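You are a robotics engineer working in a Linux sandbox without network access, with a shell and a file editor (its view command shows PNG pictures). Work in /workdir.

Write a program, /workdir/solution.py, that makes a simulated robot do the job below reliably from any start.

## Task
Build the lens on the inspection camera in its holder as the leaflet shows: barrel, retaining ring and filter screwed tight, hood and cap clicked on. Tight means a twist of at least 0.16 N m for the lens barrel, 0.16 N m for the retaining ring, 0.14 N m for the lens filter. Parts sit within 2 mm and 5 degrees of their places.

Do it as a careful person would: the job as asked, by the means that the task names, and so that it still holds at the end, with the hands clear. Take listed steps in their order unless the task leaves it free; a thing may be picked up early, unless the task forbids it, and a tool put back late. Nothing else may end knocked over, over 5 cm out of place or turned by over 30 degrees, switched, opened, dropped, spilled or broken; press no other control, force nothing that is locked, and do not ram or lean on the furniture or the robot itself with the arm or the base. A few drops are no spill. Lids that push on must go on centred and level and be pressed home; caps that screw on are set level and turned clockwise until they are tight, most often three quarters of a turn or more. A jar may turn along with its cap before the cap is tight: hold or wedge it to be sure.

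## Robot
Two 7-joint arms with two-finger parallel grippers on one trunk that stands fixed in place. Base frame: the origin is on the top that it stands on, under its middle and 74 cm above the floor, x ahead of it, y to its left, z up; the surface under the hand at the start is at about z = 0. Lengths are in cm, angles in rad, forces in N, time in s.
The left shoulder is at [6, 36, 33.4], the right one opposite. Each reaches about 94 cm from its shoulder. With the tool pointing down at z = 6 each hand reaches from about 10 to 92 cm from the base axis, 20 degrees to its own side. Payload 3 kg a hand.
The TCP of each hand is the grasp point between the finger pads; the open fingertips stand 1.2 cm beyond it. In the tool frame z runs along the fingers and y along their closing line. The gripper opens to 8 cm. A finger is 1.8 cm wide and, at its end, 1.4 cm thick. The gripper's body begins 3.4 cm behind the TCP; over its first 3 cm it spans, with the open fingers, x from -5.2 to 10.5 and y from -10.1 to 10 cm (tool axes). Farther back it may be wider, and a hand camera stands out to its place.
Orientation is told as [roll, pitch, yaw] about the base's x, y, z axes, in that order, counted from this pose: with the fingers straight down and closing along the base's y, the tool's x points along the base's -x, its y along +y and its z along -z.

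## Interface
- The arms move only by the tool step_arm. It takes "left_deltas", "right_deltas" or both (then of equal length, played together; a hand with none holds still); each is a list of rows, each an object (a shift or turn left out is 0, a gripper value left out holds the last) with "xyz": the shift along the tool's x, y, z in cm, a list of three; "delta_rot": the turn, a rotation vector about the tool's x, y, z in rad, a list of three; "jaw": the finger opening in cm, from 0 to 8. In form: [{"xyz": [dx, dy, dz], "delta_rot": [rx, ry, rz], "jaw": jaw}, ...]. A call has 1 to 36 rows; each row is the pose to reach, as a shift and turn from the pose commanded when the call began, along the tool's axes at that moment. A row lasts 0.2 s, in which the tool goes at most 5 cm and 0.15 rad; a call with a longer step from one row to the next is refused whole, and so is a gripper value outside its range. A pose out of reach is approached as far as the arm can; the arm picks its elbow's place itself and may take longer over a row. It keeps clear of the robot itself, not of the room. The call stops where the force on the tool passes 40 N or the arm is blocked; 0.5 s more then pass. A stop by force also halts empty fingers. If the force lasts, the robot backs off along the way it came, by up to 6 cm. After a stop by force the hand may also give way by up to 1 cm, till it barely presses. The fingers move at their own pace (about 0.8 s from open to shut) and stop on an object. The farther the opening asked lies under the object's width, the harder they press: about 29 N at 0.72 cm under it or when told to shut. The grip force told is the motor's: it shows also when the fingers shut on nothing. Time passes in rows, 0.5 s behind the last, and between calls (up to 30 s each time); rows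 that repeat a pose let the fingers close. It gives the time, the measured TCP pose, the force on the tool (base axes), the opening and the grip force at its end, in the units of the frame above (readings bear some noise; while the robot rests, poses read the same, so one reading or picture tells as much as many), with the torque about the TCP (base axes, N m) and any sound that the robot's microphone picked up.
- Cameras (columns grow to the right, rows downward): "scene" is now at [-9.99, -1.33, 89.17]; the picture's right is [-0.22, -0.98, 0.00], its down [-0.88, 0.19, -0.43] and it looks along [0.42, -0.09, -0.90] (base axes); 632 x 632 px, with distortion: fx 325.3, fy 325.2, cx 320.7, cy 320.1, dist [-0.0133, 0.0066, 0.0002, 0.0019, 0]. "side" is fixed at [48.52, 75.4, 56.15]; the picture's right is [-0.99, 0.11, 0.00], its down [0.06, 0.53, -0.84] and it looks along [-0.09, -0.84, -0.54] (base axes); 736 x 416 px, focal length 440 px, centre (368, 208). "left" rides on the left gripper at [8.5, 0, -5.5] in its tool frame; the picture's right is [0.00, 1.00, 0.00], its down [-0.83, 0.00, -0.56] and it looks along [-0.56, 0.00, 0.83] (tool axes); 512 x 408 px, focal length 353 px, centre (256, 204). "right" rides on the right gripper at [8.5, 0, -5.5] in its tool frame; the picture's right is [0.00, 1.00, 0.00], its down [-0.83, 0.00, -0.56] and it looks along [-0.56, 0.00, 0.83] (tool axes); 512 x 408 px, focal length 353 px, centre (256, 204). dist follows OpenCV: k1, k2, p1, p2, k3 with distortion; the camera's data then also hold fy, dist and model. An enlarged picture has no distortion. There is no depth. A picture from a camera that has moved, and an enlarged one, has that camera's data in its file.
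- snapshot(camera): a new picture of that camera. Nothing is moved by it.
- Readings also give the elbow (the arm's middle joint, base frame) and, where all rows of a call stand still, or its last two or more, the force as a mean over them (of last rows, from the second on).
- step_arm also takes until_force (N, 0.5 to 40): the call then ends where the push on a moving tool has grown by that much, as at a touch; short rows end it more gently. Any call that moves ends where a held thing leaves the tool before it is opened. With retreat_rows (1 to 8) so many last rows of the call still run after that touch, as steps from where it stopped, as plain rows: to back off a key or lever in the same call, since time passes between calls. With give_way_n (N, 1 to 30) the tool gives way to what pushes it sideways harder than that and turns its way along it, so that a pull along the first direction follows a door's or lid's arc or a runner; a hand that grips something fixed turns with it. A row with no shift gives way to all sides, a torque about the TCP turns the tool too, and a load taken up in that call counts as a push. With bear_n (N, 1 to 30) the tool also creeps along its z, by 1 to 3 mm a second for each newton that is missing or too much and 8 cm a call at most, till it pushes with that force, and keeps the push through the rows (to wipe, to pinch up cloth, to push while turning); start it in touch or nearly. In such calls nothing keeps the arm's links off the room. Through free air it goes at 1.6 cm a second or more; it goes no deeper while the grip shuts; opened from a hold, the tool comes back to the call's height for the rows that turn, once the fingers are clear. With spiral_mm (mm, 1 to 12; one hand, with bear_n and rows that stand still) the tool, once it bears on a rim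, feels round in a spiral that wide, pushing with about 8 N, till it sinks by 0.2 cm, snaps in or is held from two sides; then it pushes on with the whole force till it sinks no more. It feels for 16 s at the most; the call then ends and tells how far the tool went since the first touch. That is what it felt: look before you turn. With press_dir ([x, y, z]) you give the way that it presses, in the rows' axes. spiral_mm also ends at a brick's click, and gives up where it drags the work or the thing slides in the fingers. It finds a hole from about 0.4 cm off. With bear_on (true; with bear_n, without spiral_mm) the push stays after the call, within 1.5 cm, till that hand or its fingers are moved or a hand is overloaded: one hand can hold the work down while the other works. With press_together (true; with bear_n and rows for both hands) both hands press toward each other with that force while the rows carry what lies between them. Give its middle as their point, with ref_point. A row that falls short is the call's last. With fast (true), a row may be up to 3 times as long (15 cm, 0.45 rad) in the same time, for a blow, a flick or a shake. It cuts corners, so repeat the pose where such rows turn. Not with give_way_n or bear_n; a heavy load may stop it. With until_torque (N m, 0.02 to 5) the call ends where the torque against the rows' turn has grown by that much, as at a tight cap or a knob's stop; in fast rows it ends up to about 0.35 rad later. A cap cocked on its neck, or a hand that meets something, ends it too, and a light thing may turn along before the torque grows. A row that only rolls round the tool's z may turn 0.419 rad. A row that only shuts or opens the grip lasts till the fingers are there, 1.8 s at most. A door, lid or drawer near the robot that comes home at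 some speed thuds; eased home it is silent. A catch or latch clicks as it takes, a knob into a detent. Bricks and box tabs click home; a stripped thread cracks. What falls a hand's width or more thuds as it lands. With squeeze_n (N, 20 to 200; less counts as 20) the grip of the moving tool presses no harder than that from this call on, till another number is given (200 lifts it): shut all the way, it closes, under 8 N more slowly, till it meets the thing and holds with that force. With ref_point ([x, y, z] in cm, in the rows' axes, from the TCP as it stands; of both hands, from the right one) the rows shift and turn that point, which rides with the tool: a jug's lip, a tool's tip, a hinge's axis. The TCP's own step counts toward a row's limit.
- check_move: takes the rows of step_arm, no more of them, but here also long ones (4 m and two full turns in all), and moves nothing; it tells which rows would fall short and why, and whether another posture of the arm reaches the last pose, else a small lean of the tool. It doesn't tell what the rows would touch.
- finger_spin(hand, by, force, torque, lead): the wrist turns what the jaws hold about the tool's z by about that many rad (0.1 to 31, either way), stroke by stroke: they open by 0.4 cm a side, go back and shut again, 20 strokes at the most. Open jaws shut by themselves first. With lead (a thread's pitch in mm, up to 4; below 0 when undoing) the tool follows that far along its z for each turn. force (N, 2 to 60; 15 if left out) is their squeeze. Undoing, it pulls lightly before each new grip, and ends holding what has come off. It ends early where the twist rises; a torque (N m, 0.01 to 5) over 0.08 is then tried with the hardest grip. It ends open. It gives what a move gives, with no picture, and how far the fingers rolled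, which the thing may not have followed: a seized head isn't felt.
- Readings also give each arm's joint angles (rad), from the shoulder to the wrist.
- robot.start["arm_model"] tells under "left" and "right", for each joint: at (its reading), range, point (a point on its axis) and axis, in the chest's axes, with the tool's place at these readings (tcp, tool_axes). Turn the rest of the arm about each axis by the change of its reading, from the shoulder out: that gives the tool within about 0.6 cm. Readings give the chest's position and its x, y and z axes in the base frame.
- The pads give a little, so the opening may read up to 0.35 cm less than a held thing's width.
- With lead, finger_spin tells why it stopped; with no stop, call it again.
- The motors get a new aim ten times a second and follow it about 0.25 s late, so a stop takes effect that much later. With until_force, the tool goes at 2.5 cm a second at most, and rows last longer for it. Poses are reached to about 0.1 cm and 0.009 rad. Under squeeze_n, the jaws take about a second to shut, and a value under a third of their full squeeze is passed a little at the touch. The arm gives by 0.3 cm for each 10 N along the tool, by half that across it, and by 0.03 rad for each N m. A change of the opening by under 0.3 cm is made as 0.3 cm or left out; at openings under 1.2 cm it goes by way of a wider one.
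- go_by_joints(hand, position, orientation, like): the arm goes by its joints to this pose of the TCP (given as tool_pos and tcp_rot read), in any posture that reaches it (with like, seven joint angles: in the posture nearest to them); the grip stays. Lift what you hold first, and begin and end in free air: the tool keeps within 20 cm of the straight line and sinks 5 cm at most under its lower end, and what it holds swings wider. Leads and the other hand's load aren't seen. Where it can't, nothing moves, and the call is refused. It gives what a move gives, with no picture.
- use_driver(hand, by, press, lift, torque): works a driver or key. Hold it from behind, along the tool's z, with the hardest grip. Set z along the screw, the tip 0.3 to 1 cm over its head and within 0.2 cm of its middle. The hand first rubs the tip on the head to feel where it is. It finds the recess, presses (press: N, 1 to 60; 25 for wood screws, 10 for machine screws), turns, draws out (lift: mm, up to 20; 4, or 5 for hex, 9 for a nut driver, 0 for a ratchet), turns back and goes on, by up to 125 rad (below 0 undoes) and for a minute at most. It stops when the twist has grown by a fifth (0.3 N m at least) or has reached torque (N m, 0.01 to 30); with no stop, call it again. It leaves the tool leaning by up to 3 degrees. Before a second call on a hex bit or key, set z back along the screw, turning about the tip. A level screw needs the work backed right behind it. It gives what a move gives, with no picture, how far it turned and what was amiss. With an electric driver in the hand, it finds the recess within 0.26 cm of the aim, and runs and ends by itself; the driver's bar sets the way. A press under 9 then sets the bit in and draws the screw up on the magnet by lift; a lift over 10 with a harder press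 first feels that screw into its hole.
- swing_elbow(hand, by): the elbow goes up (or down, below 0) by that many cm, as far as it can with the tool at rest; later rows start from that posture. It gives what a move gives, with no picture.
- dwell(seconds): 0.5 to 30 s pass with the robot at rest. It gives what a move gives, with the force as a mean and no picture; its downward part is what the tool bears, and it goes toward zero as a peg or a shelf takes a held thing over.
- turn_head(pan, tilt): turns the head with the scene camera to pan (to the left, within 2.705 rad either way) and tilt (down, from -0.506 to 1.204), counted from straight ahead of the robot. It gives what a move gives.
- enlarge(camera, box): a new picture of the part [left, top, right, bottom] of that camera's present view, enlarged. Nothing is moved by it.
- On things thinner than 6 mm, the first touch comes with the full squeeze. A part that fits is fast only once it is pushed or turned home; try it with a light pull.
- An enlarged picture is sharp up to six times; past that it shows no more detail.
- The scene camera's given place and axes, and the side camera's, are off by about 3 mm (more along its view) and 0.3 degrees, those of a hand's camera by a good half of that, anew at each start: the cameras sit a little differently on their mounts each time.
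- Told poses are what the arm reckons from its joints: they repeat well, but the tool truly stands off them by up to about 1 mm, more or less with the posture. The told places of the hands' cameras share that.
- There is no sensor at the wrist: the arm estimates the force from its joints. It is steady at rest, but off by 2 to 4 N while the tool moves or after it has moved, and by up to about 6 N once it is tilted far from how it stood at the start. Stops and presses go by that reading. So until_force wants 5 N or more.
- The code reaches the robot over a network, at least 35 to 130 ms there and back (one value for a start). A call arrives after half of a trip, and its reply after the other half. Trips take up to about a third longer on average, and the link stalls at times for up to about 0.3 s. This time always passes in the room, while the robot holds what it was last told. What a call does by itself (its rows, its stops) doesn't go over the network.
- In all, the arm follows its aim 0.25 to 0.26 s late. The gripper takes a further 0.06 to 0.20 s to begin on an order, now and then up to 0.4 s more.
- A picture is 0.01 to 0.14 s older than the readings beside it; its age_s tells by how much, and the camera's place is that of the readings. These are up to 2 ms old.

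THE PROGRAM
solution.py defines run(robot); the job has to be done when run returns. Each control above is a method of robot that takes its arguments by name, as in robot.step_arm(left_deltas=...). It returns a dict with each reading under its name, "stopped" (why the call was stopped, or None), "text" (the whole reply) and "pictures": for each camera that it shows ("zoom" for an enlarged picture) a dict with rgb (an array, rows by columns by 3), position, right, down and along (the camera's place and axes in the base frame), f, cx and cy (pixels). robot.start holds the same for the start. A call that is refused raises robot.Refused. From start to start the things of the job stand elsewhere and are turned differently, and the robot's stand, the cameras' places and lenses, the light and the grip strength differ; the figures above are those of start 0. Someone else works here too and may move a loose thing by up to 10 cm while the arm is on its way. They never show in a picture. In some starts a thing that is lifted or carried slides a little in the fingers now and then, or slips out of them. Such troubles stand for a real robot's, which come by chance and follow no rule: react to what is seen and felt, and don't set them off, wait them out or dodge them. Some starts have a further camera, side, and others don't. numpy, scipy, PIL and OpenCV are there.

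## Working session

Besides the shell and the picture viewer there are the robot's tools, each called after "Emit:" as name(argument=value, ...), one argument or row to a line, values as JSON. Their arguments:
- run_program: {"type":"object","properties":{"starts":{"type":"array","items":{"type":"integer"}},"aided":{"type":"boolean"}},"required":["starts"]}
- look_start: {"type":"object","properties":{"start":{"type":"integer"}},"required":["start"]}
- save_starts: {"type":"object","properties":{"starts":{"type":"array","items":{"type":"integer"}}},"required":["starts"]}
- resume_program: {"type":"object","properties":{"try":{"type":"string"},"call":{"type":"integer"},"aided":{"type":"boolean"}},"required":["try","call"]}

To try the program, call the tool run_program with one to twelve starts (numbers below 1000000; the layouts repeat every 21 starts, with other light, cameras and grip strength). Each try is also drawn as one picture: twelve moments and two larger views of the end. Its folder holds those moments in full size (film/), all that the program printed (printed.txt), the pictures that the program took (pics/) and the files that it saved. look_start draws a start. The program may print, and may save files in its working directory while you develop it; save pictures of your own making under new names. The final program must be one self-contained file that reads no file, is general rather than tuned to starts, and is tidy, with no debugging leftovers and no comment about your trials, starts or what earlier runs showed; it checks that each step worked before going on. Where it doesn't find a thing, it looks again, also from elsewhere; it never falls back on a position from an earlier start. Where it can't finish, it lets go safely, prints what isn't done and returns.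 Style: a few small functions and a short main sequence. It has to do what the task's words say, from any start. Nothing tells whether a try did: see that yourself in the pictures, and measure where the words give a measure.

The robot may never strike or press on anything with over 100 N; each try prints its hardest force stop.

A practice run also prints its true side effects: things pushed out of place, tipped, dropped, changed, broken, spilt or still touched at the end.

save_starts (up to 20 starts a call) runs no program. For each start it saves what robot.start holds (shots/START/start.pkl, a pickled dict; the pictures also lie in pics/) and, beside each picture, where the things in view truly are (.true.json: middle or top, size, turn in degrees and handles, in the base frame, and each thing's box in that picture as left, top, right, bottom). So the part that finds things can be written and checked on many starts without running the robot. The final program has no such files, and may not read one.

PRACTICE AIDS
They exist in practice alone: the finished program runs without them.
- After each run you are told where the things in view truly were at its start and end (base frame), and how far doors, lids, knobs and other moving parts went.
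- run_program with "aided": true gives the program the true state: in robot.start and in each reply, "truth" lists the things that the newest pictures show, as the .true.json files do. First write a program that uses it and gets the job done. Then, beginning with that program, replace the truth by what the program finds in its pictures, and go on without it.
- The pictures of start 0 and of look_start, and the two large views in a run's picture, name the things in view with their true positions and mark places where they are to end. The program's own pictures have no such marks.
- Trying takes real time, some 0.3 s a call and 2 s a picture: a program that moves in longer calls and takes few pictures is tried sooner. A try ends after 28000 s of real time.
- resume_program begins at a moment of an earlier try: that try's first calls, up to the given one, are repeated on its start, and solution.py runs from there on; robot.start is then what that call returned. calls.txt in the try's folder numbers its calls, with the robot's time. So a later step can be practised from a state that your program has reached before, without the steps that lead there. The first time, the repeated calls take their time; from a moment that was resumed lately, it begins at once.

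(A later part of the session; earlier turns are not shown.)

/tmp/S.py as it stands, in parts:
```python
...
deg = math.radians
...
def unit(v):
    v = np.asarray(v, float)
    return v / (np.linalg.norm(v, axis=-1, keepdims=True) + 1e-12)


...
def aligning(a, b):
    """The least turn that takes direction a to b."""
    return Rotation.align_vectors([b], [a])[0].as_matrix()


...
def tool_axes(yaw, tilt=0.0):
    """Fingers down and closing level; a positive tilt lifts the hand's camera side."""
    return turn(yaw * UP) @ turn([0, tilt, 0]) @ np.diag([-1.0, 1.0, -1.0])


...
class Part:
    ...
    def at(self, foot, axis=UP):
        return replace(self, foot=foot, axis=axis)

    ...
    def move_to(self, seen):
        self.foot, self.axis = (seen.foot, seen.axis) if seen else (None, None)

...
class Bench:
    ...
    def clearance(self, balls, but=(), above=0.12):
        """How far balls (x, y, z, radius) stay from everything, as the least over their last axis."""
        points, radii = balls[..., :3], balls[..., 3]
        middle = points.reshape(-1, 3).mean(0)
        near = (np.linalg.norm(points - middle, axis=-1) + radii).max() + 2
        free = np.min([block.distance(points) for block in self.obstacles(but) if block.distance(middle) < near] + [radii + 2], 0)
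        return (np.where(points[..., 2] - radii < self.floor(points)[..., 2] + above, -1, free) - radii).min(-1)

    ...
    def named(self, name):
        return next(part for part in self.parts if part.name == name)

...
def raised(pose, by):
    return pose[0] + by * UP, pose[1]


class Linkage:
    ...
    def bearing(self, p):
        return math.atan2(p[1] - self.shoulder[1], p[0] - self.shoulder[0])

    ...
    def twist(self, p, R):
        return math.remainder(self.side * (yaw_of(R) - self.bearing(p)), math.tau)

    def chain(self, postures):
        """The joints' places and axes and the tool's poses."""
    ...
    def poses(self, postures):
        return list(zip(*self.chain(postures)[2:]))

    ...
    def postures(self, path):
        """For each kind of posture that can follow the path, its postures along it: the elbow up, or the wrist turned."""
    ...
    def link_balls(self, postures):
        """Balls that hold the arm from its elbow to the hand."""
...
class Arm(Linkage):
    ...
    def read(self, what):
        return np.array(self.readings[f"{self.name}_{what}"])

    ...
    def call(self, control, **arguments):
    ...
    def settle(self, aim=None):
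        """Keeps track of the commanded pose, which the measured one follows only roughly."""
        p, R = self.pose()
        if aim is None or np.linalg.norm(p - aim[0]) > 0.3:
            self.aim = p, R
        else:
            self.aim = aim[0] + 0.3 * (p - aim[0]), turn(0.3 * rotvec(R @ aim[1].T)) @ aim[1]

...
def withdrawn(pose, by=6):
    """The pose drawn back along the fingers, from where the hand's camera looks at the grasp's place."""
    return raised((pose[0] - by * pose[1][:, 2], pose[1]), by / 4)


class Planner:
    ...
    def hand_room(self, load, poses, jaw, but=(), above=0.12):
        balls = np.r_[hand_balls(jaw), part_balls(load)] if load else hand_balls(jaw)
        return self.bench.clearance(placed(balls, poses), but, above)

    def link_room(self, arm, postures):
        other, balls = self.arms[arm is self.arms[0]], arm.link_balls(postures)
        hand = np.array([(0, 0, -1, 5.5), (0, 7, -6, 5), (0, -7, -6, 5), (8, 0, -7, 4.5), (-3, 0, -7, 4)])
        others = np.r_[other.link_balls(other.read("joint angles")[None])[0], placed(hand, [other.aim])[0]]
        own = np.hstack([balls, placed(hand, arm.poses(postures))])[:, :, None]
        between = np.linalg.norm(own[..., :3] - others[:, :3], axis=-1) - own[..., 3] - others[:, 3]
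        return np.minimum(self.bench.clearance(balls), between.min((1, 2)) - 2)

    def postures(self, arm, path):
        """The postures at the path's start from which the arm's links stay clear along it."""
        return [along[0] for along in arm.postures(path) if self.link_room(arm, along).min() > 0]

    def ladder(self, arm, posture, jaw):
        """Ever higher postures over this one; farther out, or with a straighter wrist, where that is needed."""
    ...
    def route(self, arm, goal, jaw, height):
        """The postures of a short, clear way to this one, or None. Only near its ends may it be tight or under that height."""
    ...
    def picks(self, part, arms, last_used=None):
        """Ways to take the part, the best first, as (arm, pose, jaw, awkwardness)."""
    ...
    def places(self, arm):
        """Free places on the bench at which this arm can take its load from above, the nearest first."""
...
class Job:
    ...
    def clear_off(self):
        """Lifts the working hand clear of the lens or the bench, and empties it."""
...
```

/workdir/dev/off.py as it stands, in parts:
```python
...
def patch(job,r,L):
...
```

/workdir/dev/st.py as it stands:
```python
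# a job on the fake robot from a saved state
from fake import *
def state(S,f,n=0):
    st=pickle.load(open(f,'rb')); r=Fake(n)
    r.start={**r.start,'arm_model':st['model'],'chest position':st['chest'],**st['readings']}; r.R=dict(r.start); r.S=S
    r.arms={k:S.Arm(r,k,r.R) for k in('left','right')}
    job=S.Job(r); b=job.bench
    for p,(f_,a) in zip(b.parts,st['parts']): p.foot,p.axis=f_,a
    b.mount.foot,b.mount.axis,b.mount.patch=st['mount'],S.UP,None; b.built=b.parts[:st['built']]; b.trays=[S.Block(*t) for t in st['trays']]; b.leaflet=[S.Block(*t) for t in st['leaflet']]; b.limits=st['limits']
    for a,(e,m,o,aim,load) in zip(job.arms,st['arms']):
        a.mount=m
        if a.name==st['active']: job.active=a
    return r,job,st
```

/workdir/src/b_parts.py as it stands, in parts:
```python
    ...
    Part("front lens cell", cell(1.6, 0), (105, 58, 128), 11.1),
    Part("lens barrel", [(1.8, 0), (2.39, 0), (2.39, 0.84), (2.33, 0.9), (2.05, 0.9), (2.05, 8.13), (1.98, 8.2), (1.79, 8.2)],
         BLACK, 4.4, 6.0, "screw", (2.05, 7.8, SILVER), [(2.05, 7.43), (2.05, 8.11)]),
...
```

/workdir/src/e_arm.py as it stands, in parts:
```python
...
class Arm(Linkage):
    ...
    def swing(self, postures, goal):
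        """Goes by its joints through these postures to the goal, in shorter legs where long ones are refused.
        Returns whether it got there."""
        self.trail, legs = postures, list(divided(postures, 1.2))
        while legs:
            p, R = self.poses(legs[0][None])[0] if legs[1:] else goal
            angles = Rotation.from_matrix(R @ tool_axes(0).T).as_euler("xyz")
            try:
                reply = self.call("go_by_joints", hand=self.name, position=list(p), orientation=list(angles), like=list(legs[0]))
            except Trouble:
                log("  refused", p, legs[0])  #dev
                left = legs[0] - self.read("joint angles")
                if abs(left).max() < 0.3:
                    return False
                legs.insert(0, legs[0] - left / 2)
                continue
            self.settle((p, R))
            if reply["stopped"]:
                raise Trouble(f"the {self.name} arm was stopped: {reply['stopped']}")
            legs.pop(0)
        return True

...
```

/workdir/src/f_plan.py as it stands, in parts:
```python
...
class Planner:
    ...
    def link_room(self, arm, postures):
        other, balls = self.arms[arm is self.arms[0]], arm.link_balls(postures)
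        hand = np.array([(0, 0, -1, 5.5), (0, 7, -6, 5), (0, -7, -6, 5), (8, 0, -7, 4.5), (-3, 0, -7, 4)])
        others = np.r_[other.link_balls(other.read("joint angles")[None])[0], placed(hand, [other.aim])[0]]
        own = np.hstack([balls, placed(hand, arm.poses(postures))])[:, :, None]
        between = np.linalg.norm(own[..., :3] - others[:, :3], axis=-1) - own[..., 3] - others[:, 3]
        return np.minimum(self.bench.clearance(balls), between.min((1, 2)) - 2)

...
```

```bash
cd /workdir && cat > dev/t37.py <<'EOF'
from st import *
import off
S=off.S; L=[]
r,job,st=state(S,'/workdir/runs/044_start31/state_7.pkl'); off.patch(job,r,L); S.log=lambda *a:print(*a)
b=job.bench; part=b.named('lens barrel'); job.clear_off(); arm=job.arms[1]; P=job.planner
part.move_to(part.at(np.array([32,-54,0.])))
for tilt in (10,-10):
  pose=(np.array([32,-54,7.2]),S.tool_axes(arm.bearing([32,-54])-0.52,S.deg(tilt))); print(pose[1][:,2])
  w=S.withdrawn(pose); ps=P.postures(arm,[w,pose]); print(ps,P.hand_room(None,[w],8))
for sgn in (1,-1):
  R=S.tool_axes(arm.bearing([32,-54])-0.52); R=S.aligning(R[:,2],S.unit([0.07,-0.15,-0.99]))@R
w=S.withdrawn((np.array([32,-54,7.2]),R)); ps=P.postures(arm,[w]); print(ps,P.hand_room(None,[w],8))
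for q0 in ps:
  arm.call('go_by_joints',hand='right',position=w[0],orientation=S.Rotation.from_matrix(R@S.tool_axes(0).T).as_euler('xyz'),like=q0); arm.settle(); arm.trail=[]
  print('from',q0)
  for a,pose,jaw,awk in P.picks(part,job.arms,job.active)[:5]:
    goal=S.withdrawn(pose); ps=P.postures(a,[goal,S.raised(pose,3),pose])
    print(a.name,round(a.twist(*pose),2),jaw,awk,'room',P.hand_room(None,[goal],8),[(P.route(a,q,8,1) is not None) for q in ps])
EOF
python3 dev/t37.py
```

```text
[-0.07  0.16 -0.98]
[] [-0.59]
[ 0.07 -0.16 -0.98]
[array([-1.72,  0.11,  1.35,  2.6 ,  2.6 , -0.44, -1.91])] [2.]
[array([-1.7 ,  0.12,  1.33,  2.59,  2.6 , -0.45, -1.91])] [2.]
from [-1.7   0.12  1.33  2.59  2.6  -0.45 -1.91]
right 0.44 6.18 0.0 room [1.08] [False, False, False]
right 0.62 6.18 0.0 room [2.] [False, False, False]
right 0.79 6.18 0.0 room [2.] [False, False, False]
right 0.97 6.18 0.0 room [2.] [False, False]
right 1.14 6.18 0.0 room [2.] [False, False]
```

```bash
cd /workdir && cat > dev/t38.py <<'EOF'
from st import *
import off
S=off.S; L=[]
r,job,st=state(S,'/workdir/runs/044_start29/state_end.pkl'); off.patch(job,r,L); S.log=lambda *a:print(*a)
b=job.bench; part=b.named('lens barrel'); arm=job.arms[1]; P=job.planner
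q=arm.read('joint angles'); print(q,arm.aim[0],'hand',P.hand_room(None,[arm.aim],8),'link',P.link_room(arm,q[None]))
B=arm.link_balls(q[None])[0]; print(np.c_[B,[b.clearance(x[None]) for x in B]])
for x in P.ladder(arm,q,8): print(x,arm.poses(x[None])[0][0],P.hand_room(None,arm.poses(x[None]),8),P.link_room(arm,x[None]))
print(part.middle,part.axis)
n=0
for a,pose,jaw,awk in P.picks(part,job.arms,job.active)[:150]:
    goal=S.withdrawn(pose); ps=P.postures(a,[goal,S.raised(pose,3),pose])
    if ps: print(a.name,round(a.twist(*pose),2),jaw,round(awk,1),pose[0],pose[1][:,2],'room',P.hand_room(None,[goal],8),ps)
EOF
python3 dev/t38.py; grep -h refused runs/04[1-4]*/log.txt | sed 's/.*\] \[/[/' | sort | uniq -c | sort -k1nr | head -70
```

```text
[-0.27  0.17 -1.68  2.87 -2.05 -0.26  1.56] [  4.54 -62.85  10.12] hand [2.] link [2.]
[[ 13.08 -47.07  63.82   6.     2.  ]
 [  2.99 -43.08  65.63   6.     2.  ]
 [  4.37 -53.48  62.88   6.     2.  ]
 [  2.11 -55.35  54.37   6.     2.  ]
 [ -1.68 -50.8   42.75   5.     2.  ]
 [ -5.27 -53.21  29.42   6.     2.  ]
 [ -4.16 -60.51  30.73   5.7    2.  ]
 [  4.55 -60.58  22.93   5.     2.  ]
 [  4.54 -59.53  28.83   5.5    2.  ]
 [  4.53 -58.48  34.74   5.5    2.  ]]
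[-0.03  0.37 -1.91  2.86 -2.05 -0.47  1.62] [  4.57 -62.86  13.13] [2.] [2.]
[  6.59 -67.83   2.24] [-0.47  0.88 -0.04]
right -0.5 6.18 2.9 [  5.61 -65.98   2.15] [ 0.12 -0.23 -0.97] room [2.] [array([-2.75,  0.16,  0.82,  2.73, -2.6 , -0.16,  1.75])]
right -0.5 5.48 2.9 [  5.61 -65.98   2.15] [ 0.12 -0.23 -0.97] room [2.] [array([-2.75,  0.16,  0.82,  2.73, -2.6 , -0.16,  1.75])]
right -0.07 6.18 6.7 [  5.61 -65.98   2.15] [ 0.01 -0.26 -0.97] room [2.] [array([-0.37, -0.15, -1.62,  2.91, -2.  ,  0.03,  1.51])]
right -0.04 6.18 7.2 [  6.59 -67.83   2.24] [ 0.01 -0.26 -0.97] room [2.] [array([-1.82,  0.06,  0.  ,  2.76, -2.32, -0.11,  2.03])]
right -0.07 5.48 6.7 [  5.61 -65.98   2.15] [ 0.01 -0.26 -0.97] room [2.] [array([-0.37, -0.15, -1.62,  2.91, -2.  ,  0.03,  1.51])]
right -0.48 5.48 6.7 [  5.73 -65.91   2.59] [-0.27 -0.14 -0.95] room [1.99] [array([-0.01,  0.73, -1.53,  2.74, -2.  , -0.49,  1.7 ])]
right -0.04 5.48 7.2 [  6.59 -67.83   2.24] [ 0.01 -0.26 -0.97] room [2.] [array([-1.82,  0.06,  0.  ,  2.76, -2.32, -0.11,  2.03])]
right -0.05 5.48 8.5 [  5.75 -65.97   2.59] [-0.31 -0.01 -0.95] room [1.87] [array([-1.5 , -0.11,  0.  ,  2.96, -0.82,  0.43,  0.81]), array([-1.5 , -0.11,  0.  ,  2.96, -0.82,  0.43,  0.81])]
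right -0.09 8 8.5 [  4.55 -66.02   2.98] [-0.31 -0.01 -0.95] room [1.83] [array([-1.54, -0.13,  0.  ,  2.97, -0.83,  0.43,  0.77]), array([-1.54, -0.13,  0.  ,  2.97, -0.83,  0.43,  0.77])]
right 0.01 5.48 8.9 [  7.48 -69.11   2.75] [-0.29 -0.27 -0.92] room [1.76] [array([-1.54, -0.07,  0.  ,  2.92, -1.53,  0.3 ,  1.43]), array([-0.94,  0.22,  0.  ,  2.79,  1.75, -0.41, -1.22]), array([-1.54, -0.07,  0.  ,  2.92, -1.53,  0.3 ,  1.43])]
right -0.03 8 8.9 [  6.28 -69.16   3.13] [-0.29 -0.27 -0.92] room [1.71] [array([-1.59, -0.09,  0.  ,  2.93, -1.54,  0.29,  1.4 ]), array([-0.97,  0.19,  0.  ,  2.81,  1.73, -0.41, -1.24]), array([-1.59, -0.09,  0.  ,  2.93, -1.54,  0.29,  1.39])]
     12 [ 2.53  0.15 -1.54  2.88 -2.6  -0.3  -3.2 ]
      8 [ 1.33  0.58  0.    1.88 -0.    0.68 -1.46]
      8 [-0.14  0.15  1.54  2.88  2.6  -0.3  -1.75]
      7 [ 1.33  0.58  0.    1.88 -0.    0.68 -1.64]
      6 [ 1.43  0.44  0.    2.16  0.    0.54 -0.32]
      5 [ 1.33  0.58  0.    1.88 -0.    0.68 -1.81]
      4 [ 1.28  0.54  0.02  1.9  -0.01  0.7  -1.63]
      4 [ 1.33  0.57  0.    1.89  0.    0.68 -1.46]
      4 [ 1.33  0.57  0.    1.89  0.    0.68 -1.64]
      4 [ 1.33  0.57  0.    1.89  0.    0.68 -1.81]
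      4 [ 1.33  0.57  0.    1.89 -0.    0.68 -1.46]
      4 [ 1.33  0.57  0.    1.89 -0.    0.68 -1.64]
      4 [ 1.33  0.57  0.    1.89 -0.    0.68 -1.81]
      4 [ 2.57  0.15 -1.58  2.89 -2.6  -0.3  -0.22]
      4 [-0.14  0.15  1.54  2.88  2.6  -0.3   1.4 ]
      4 [-0.17  0.15  1.58  2.89  2.6  -0.3   1.23]
      3 [ 2.46  0.34 -1.32  2.88 -2.05 -0.37  1.3 ]
      2 [ 0.12  0.11 -2.08  2.92 -1.92 -0.2   1.51]
      2 [ 1.28  0.55  0.02  1.9  -0.01  0.7  -1.63]
      2 [ 1.33  0.57  0.    1.89  0.    0.68 -1.29]
      2 [ 1.33  0.57  0.    1.89 -0.    0.68 -1.29]
      2 [ 1.33  0.58  0.    1.88 -0.    0.68 -1.29]
      2 [ 1.43  0.44  0.    2.16 -0.    0.54 -0.32]
      2 [ 2.08  0.29 -0.96  2.88 -2.05 -0.26  1.27]
      2 [ 2.16  0.3  -1.04  2.87 -2.07 -0.29  1.31]
      2 [-0.04  0.02 -1.93  2.92 -1.95 -0.12  1.51]
      2 [-0.37 -0.15 -1.62  2.91 -2.    0.03  1.51]
      1 [ 0.02  0.07  0.36  2.75  1.12  0.13 -0.41]
      1 [ 0.02  0.23  0.47  2.62  1.54 -0.08 -1.92]
      1 [ 0.06  0.06  0.41  2.79  1.06  0.14 -0.82]
      1 [ 0.06  0.14  0.35  2.61  1.15  0.15 -0.77]
      1 [ 0.15  0.03  0.41  2.83  1.04  0.16 -0.91]
      1 [ 0.16  0.03  0.38  2.84  1.    0.18 -0.87]
      1 [ 0.16  0.06  0.4   2.79  1.07  0.14 -0.96]
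      1 [ 0.17 -0.01  0.59  2.85  1.19  0.16  0.82]
      1 [ 0.2   0.08  0.38  2.74  1.11  0.12 -1.05]
      1 [ 0.21  0.4   0.47  2.48  2.6  -0.36 -2.53]
      1 [ 0.24  0.26  0.33  2.58  1.18  0.02 -1.17]
      1 [ 0.26  0.3   0.53  2.51  1.72 -0.05 -1.62]
      1 [ 0.27  0.22  0.42  2.61  1.6  -0.07 -1.61]
      1 [ 0.29  0.17  0.5   2.65  1.75 -0.07 -1.62]
      1 [ 0.31 -0.06 -0.45  2.74 -0.9   0.2   0.65]
      1 [ 0.32  0.04  0.39  2.81  1.05  0.16 -0.73]
      1 [ 0.36  0.2   0.32  2.48  1.13 -0.04 -1.04]
      1 [ 0.39  0.24  0.33  2.59  1.18  0.03 -1.11]
      1 [ 0.49  0.06  0.38  2.77  1.09  0.14 -0.62]
      1 [ 0.51  0.07  0.86  2.55  1.71  0.07 -1.85]
      1 [ 0.51  0.12  0.36  2.68  1.15  0.09 -1.09]
      1 [ 0.51  0.18  0.35  2.44  1.15  0.26 -1.08]
      1 [ 0.52  0.02  0.4   2.84  1.04  0.18 -0.64]
      1 [ 0.56  0.08 -0.39  2.72 -1.16  0.1   0.53]
      1 [ 0.77 -0.07 -0.38  2.62 -1.05  0.47  0.66]
      1 [ 0.93 -0.02 -0.3   2.54 -1.13  0.45  0.61]
      1 [ 1.03  0.02  0.28  2.83  1.02  0.2  -0.85]
      1 [ 1.03  0.06  0.29  2.76  1.12  0.16 -0.39]
      1 [ 1.36  0.4  -0.14  2.24 -1.63 -0.08  0.85]
      1 [ 1.46  0.07 -0.89  2.68 -1.81 -0.16  1.3 ]
      1 [ 1.5   0.06 -0.94  2.55 -1.73  0.06  1.21]
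      1 [ 1.51  0.06 -0.92  2.75 -1.77 -0.1   1.26]
      1 [ 2.15  0.06 -1.1   2.87 -1.95 -0.08 -0.17]
      1 [ 2.29  0.09 -1.26  2.87 -2.17 -0.15 -0.19]
      1 [-0.01  0.05  0.32  2.78  1.08  0.17 -0.26]
      1 [-0.01  0.1   0.34  2.69  1.16  0.1  -1.07]
      1 [-0.05  0.04  0.37  2.82  1.04  0.17 -0.94]
      1 [-0.05  0.08  0.35  2.73  1.11  0.13 -1.07]
      1 [-0.06  0.11  0.34  2.67  1.16  0.1  -1.14]
      1 [-0.07  0.14  0.3   2.61  1.17  0.17 -0.87]
      1 [-0.08  0.04  0.32  2.81  1.04  0.18 -0.89]
      1 [-0.1   0.14  0.3   2.57  1.19  0.17 -1.11]
      1 [-0.1   0.19  0.72  2.57  1.7   0.03 -1.34]
```

```bash
cd /workdir && nproc && cat > dev/t39.py <<'EOF'
from st import *
import re
S=src(); S.log=lambda *a:None
r,job,st=state(S,'/workdir/runs/044_start29/state_end.pkl'); arm=job.arms[1]
def own(arm,Q,off=7):
    Q=np.array(Q,float); places,axes,tcp,R=arm.chain(Q); B=arm.link_balls(Q)[:,3:]
    H=np.stack([places[1]+w*off*axes[1] for w in(1,-1)],1)
    return (np.linalg.norm(B[:,:,None,:3]-H[:,None],axis=-1)-B[:,:,None,3]-6).min(1)
ref=[[-0.27,0.17,-1.68,2.87,-2.05,-0.26,1.56],[2.53,0.15,-1.54,2.88,-2.6,-0.3,-3.2],[-0.14,0.15,1.54,2.88,2.6,-0.3,-1.75],[2.46,0.34,-1.32,2.88,-2.05,-0.37,1.3],[0.12,0.11,-2.08,2.92,-1.92,-0.2,1.51],[2.08,0.29,-0.96,2.88,-2.05,-0.26,1.27],[-0.37,-0.15,-1.62,2.91,-2.,0.03,1.51],[1.46,0.07,-0.89,2.68,-1.81,-0.16,1.3],[2.15,0.06,-1.1,2.87,-1.95,-0.08,-0.17],
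 [-0.61,-0.31,0,2.99,0,0.47,0.44],[-1.7,0.12,1.33,2.59,2.6,-0.45,-1.91],[-2.75,0.16,0.82,2.73,-2.6,-0.16,1.75],[-1.82,0.06,0.,2.76,-2.32,-0.11,2.03],[-1.5,-0.11,0,2.96,-0.82,0.43,0.81],[-1.54,-0.07,0.,2.92,-1.53,0.3,1.43],[0,0,1.5,2.8,0,.5,0],[0,0,-1.5,2.8,0,.5,0],[0,0,1.5,2.99,0,.5,0]]
for a in job.arms:
    print(a.name)
    for q,o in zip(ref,own(a,ref)): print(np.array(q),o)
EOF
python3 dev/t39.py; grep -h -B3 -A3 "2.53  0.15 -1.54" runs/04*/log.txt | cut -c1-170 | head -20
```

```text
2
left
[-0.27  0.17 -1.68  2.87 -2.05 -0.26  1.56] [ 2.67 14.37]
[ 2.53  0.15 -1.54  2.88 -2.6  -0.3  -3.2 ] [ 0.75 14.29]
[-0.14  0.15  1.54  2.88  2.6  -0.3  -1.75] [14.29  0.75]
[ 2.46  0.34 -1.32  2.88 -2.05 -0.37  1.3 ] [ 2.02 14.33]
[ 0.12  0.11 -2.08  2.92 -1.92 -0.2   1.51] [ 2.33 11.9 ]
[ 2.08  0.29 -0.96  2.88 -2.05 -0.26  1.27] [ 2.81 13.94]
[-0.37 -0.15 -1.62  2.91 -2.    0.03  1.51] [ 1.17 13.29]
[ 1.46  0.07 -0.89  2.68 -1.81 -0.16  1.3 ] [ 7.45 17.53]
[ 2.15  0.06 -1.1   2.87 -1.95 -0.08 -0.17] [ 2.37 13.96]
[-0.61 -0.31  0.    2.99  0.    0.47  0.44] [12.14 10.8 ]
[-1.7   0.12  1.33  2.59  2.6  -0.45 -1.91] [23.   10.38]
[-2.75  0.16  0.82  2.73 -2.6  -0.16  1.75] [17.72  6.16]
[-1.82  0.06  0.    2.76 -2.32 -0.11  2.03] [11.74 11.62]
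[-1.5  -0.11  0.    2.96 -0.82  0.43  0.81] [10.29  6.88]
[-1.54 -0.07  0.    2.92 -1.53  0.3   1.43] [7.4  7.19]
[0.  0.  1.5 2.8 0.  0.5 0. ] [23.04 10.3 ]
[ 0.   0.  -1.5  2.8  0.   0.5  0. ] [10.29 22.83]
[0.   0.   1.5  2.99 0.   0.5  0.  ] [17.95  4.38]
right
[-0.27  0.17 -1.68  2.87 -2.05 -0.26  1.56] [14.36  2.66]
[ 2.53  0.15 -1.54  2.88 -2.6  -0.3  -3.2 ] [14.28  0.75]
[-0.14  0.15  1.54  2.88  2.6  -0.3  -1.75] [ 0.75 14.29]
[ 2.46  0.34 -1.32  2.88 -2.05 -0.37  1.3 ] [14.32  2.01]
[ 0.12  0.11 -2.08  2.92 -1.92 -0.2   1.51] [11.89  2.33]
[ 2.08  0.29 -0.96  2.88 -2.05 -0.26  1.27] [13.93  2.8 ]
[-0.37 -0.15 -1.62  2.91 -2.    0.03  1.51] [13.28  1.16]
[ 1.46  0.07 -0.89  2.68 -1.81 -0.16  1.3 ] [17.52  7.44]
[ 2.15  0.06 -1.1   2.87 -1.95 -0.08 -0.17] [13.96  2.36]
[-0.61 -0.31  0.    2.99  0.    0.47  0.44] [10.79 12.14]
[-1.7   0.12  1.33  2.59  2.6  -0.45 -1.91] [10.38 23.01]
[-2.75  0.16  0.82  2.73 -2.6  -0.16  1.75] [ 6.15 17.72]
[-1.82  0.06  0.    2.76 -2.32 -0.11  2.03] [11.61 11.74]
[-1.5  -0.11  0.    2.96 -0.82  0.43  0.81] [ 6.87 10.28]
[-1.54 -0.07  0.    2.92 -1.53  0.3   1.43] [7.18 7.4 ]
[0.  0.  1.5 2.8 0.  0.5 0. ] [10.29 23.03]
[ 0.   0.  -1.5  2.8  0.   0.5  0. ] [22.82 10.29]
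[0.   0.   1.5  2.99 0.   0.5  0.  ] [ 4.37 17.94]
  refused [13.02 18.31  9.3 ] [-0.14  0.15  1.54  2.88  2.6  -0.3  -1.75]
  refused [13.02 18.31  9.3 ] [-0.14  0.15  1.54  2.88  2.6  -0.3  -1.75]
  refused [13.02 18.31  9.3 ] [-0.14  0.15  1.54  2.88  2.6  -0.3  -1.75]
  refused [13.02 18.31  9.3 ] [ 2.53  0.15 -1.54  2.88 -2.6  -0.3  -3.2 ]
  refused [13.02 18.31  9.3 ] [ 2.53  0.15 -1.54  2.88 -2.6  -0.3  -3.2 ]
  refused [13.02 18.31  9.3 ] [ 2.53  0.15 -1.54  2.88 -2.6  -0.3  -3.2 ]
  refused [13.02 18.31  9.3 ] [ 2.53  0.15 -1.54  2.88 -2.6  -0.3  -3.2 ]
  refused [13.02 18.31  9.3 ] [ 2.53  0.15 -1.54  2.88 -2.6  -0.3  -3.2 ]
  refused [13.02 18.31  9.3 ] [ 2.53  0.15 -1.54  2.88 -2.6  -0.3  -3.2 ]
  refused [13.02 18.31  9.3 ] [-0.14  0.15  1.54  2.88  2.6  -0.3  -1.75]
  refused [13.02 18.31  9.3 ] [-0.14  0.15  1.54  2.88  2.6  -0.3  -1.75]
  refused [13.02 18.31  9.3 ] [-0.14  0.15  1.54  2.88  2.6  -0.3  -1.75]
  refused [13.02 18.31  9.3 ] [-0.14  0.15  1.54  2.88  2.6  -0.3  -1.75]
  refused [13.02 18.31  9.3 ] [ 2.53  0.15 -1.54  2.88 -2.6  -0.3  -3.2 ]
  refused [13.02 18.31  9.3 ] [ 2.53  0.15 -1.54  2.88 -2.6  -0.3  -3.2 ]
  refused [13.02 18.31  9.3 ] [ 2.53  0.15 -1.54  2.88 -2.6  -0.3  -3.2 ]
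  refused [13.02 18.31  9.3 ] [ 2.53  0.15 -1.54  2.88 -2.6  -0.3  -3.2 ]
  refused [13.02 18.31  9.3 ] [ 2.53  0.15 -1.54  2.88 -2.6  -0.3  -3.2 ]
  refused [13.02 18.31  9.3 ] [ 2.53  0.15 -1.54  2.88 -2.6  -0.3  -3.2 ]
take aperture stop right twist -0.49 z [-0.06  0.16 -0.98] jaw 4.8 awkward 3.35 [14.   20.    1.79]
```

```bash
cd /workdir; ls; ls dev src old; wc -l src/*.py; cat dev/mk.sh dev/final.sh
```

```text
__pycache__
dev
old
out
pics
runs
shots
solution.py
src
start0
dev:
cal0.py
data.py
dbg.py
devhead.py
e1.py
e10.py
e11.py
e2.py
e3.py
e4.py
e5.py
e6.py
e7.py
e8.py
e9.py
fake.py
far.py
final.sh
fit0.py
lay.pkl
lay.py
lib0.py
mk.sh
mkD.py
mont.py
notes.py
off.py
off2.py
orth0.py
r1.py
r2.py
refit.py
sect.py
shape0.py
shape1.py
showD.py
st.py
state.pkl
state_barrel.pkl
t1.py
t10.py
t11.py
t12.py
t13.py
t14.py
t15.py
t16.py
t17.py
t18.py
t19.py
t2.py
t20.py
t21.py
t22.py
t23.py
t24.py
t25.py
t26.py
t27.py
t28.py
t29.py
t3.py
t30.py
t31.py
t32.py
t33.py
t34.py
t35.py
t36.py
t37.py
t38.py
t39.py
t4.py
t5.py
t6.py
t7.py
t8.py
t9.py
truth.pkl
util.py
zooms.pkl

old:
final_v1.py
src_v1
src_v2
src_v3
src_v4
src_v5
src_v6

src:
a_head.py
b_parts.py
c_vision.py
d_bench.py
e_arm.py
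f_plan.py
g_job.py
   78 src/a_head.py
  112 src/b_parts.py
  240 src/c_vision.py
  221 src/d_bench.py
  292 src/e_arm.py
  200 src/f_plan.py
  409 src/g_job.py
 1552 total
#!/bin/bash
cd /workdir; cat src/*.py dev/devhead.py dev/${1:-r1}.py > solution.py; python3 -m py_compile solution.py && echo built
#!/bin/bash
cd /workdir; cat src/*.py | grep -v '#dev$' | python3 -c "
import sys,re
s=sys.stdin.read(); s=re.sub(r'\n{4,}','\n\n\n',s); open('solution.py','w').write(s)"
python3 -m py_compile solution.py && echo built; wc -l solution.py; awk 'length>130' solution.py | wc -l; python3 -m pyflakes solution.py 2>/dev/null
```

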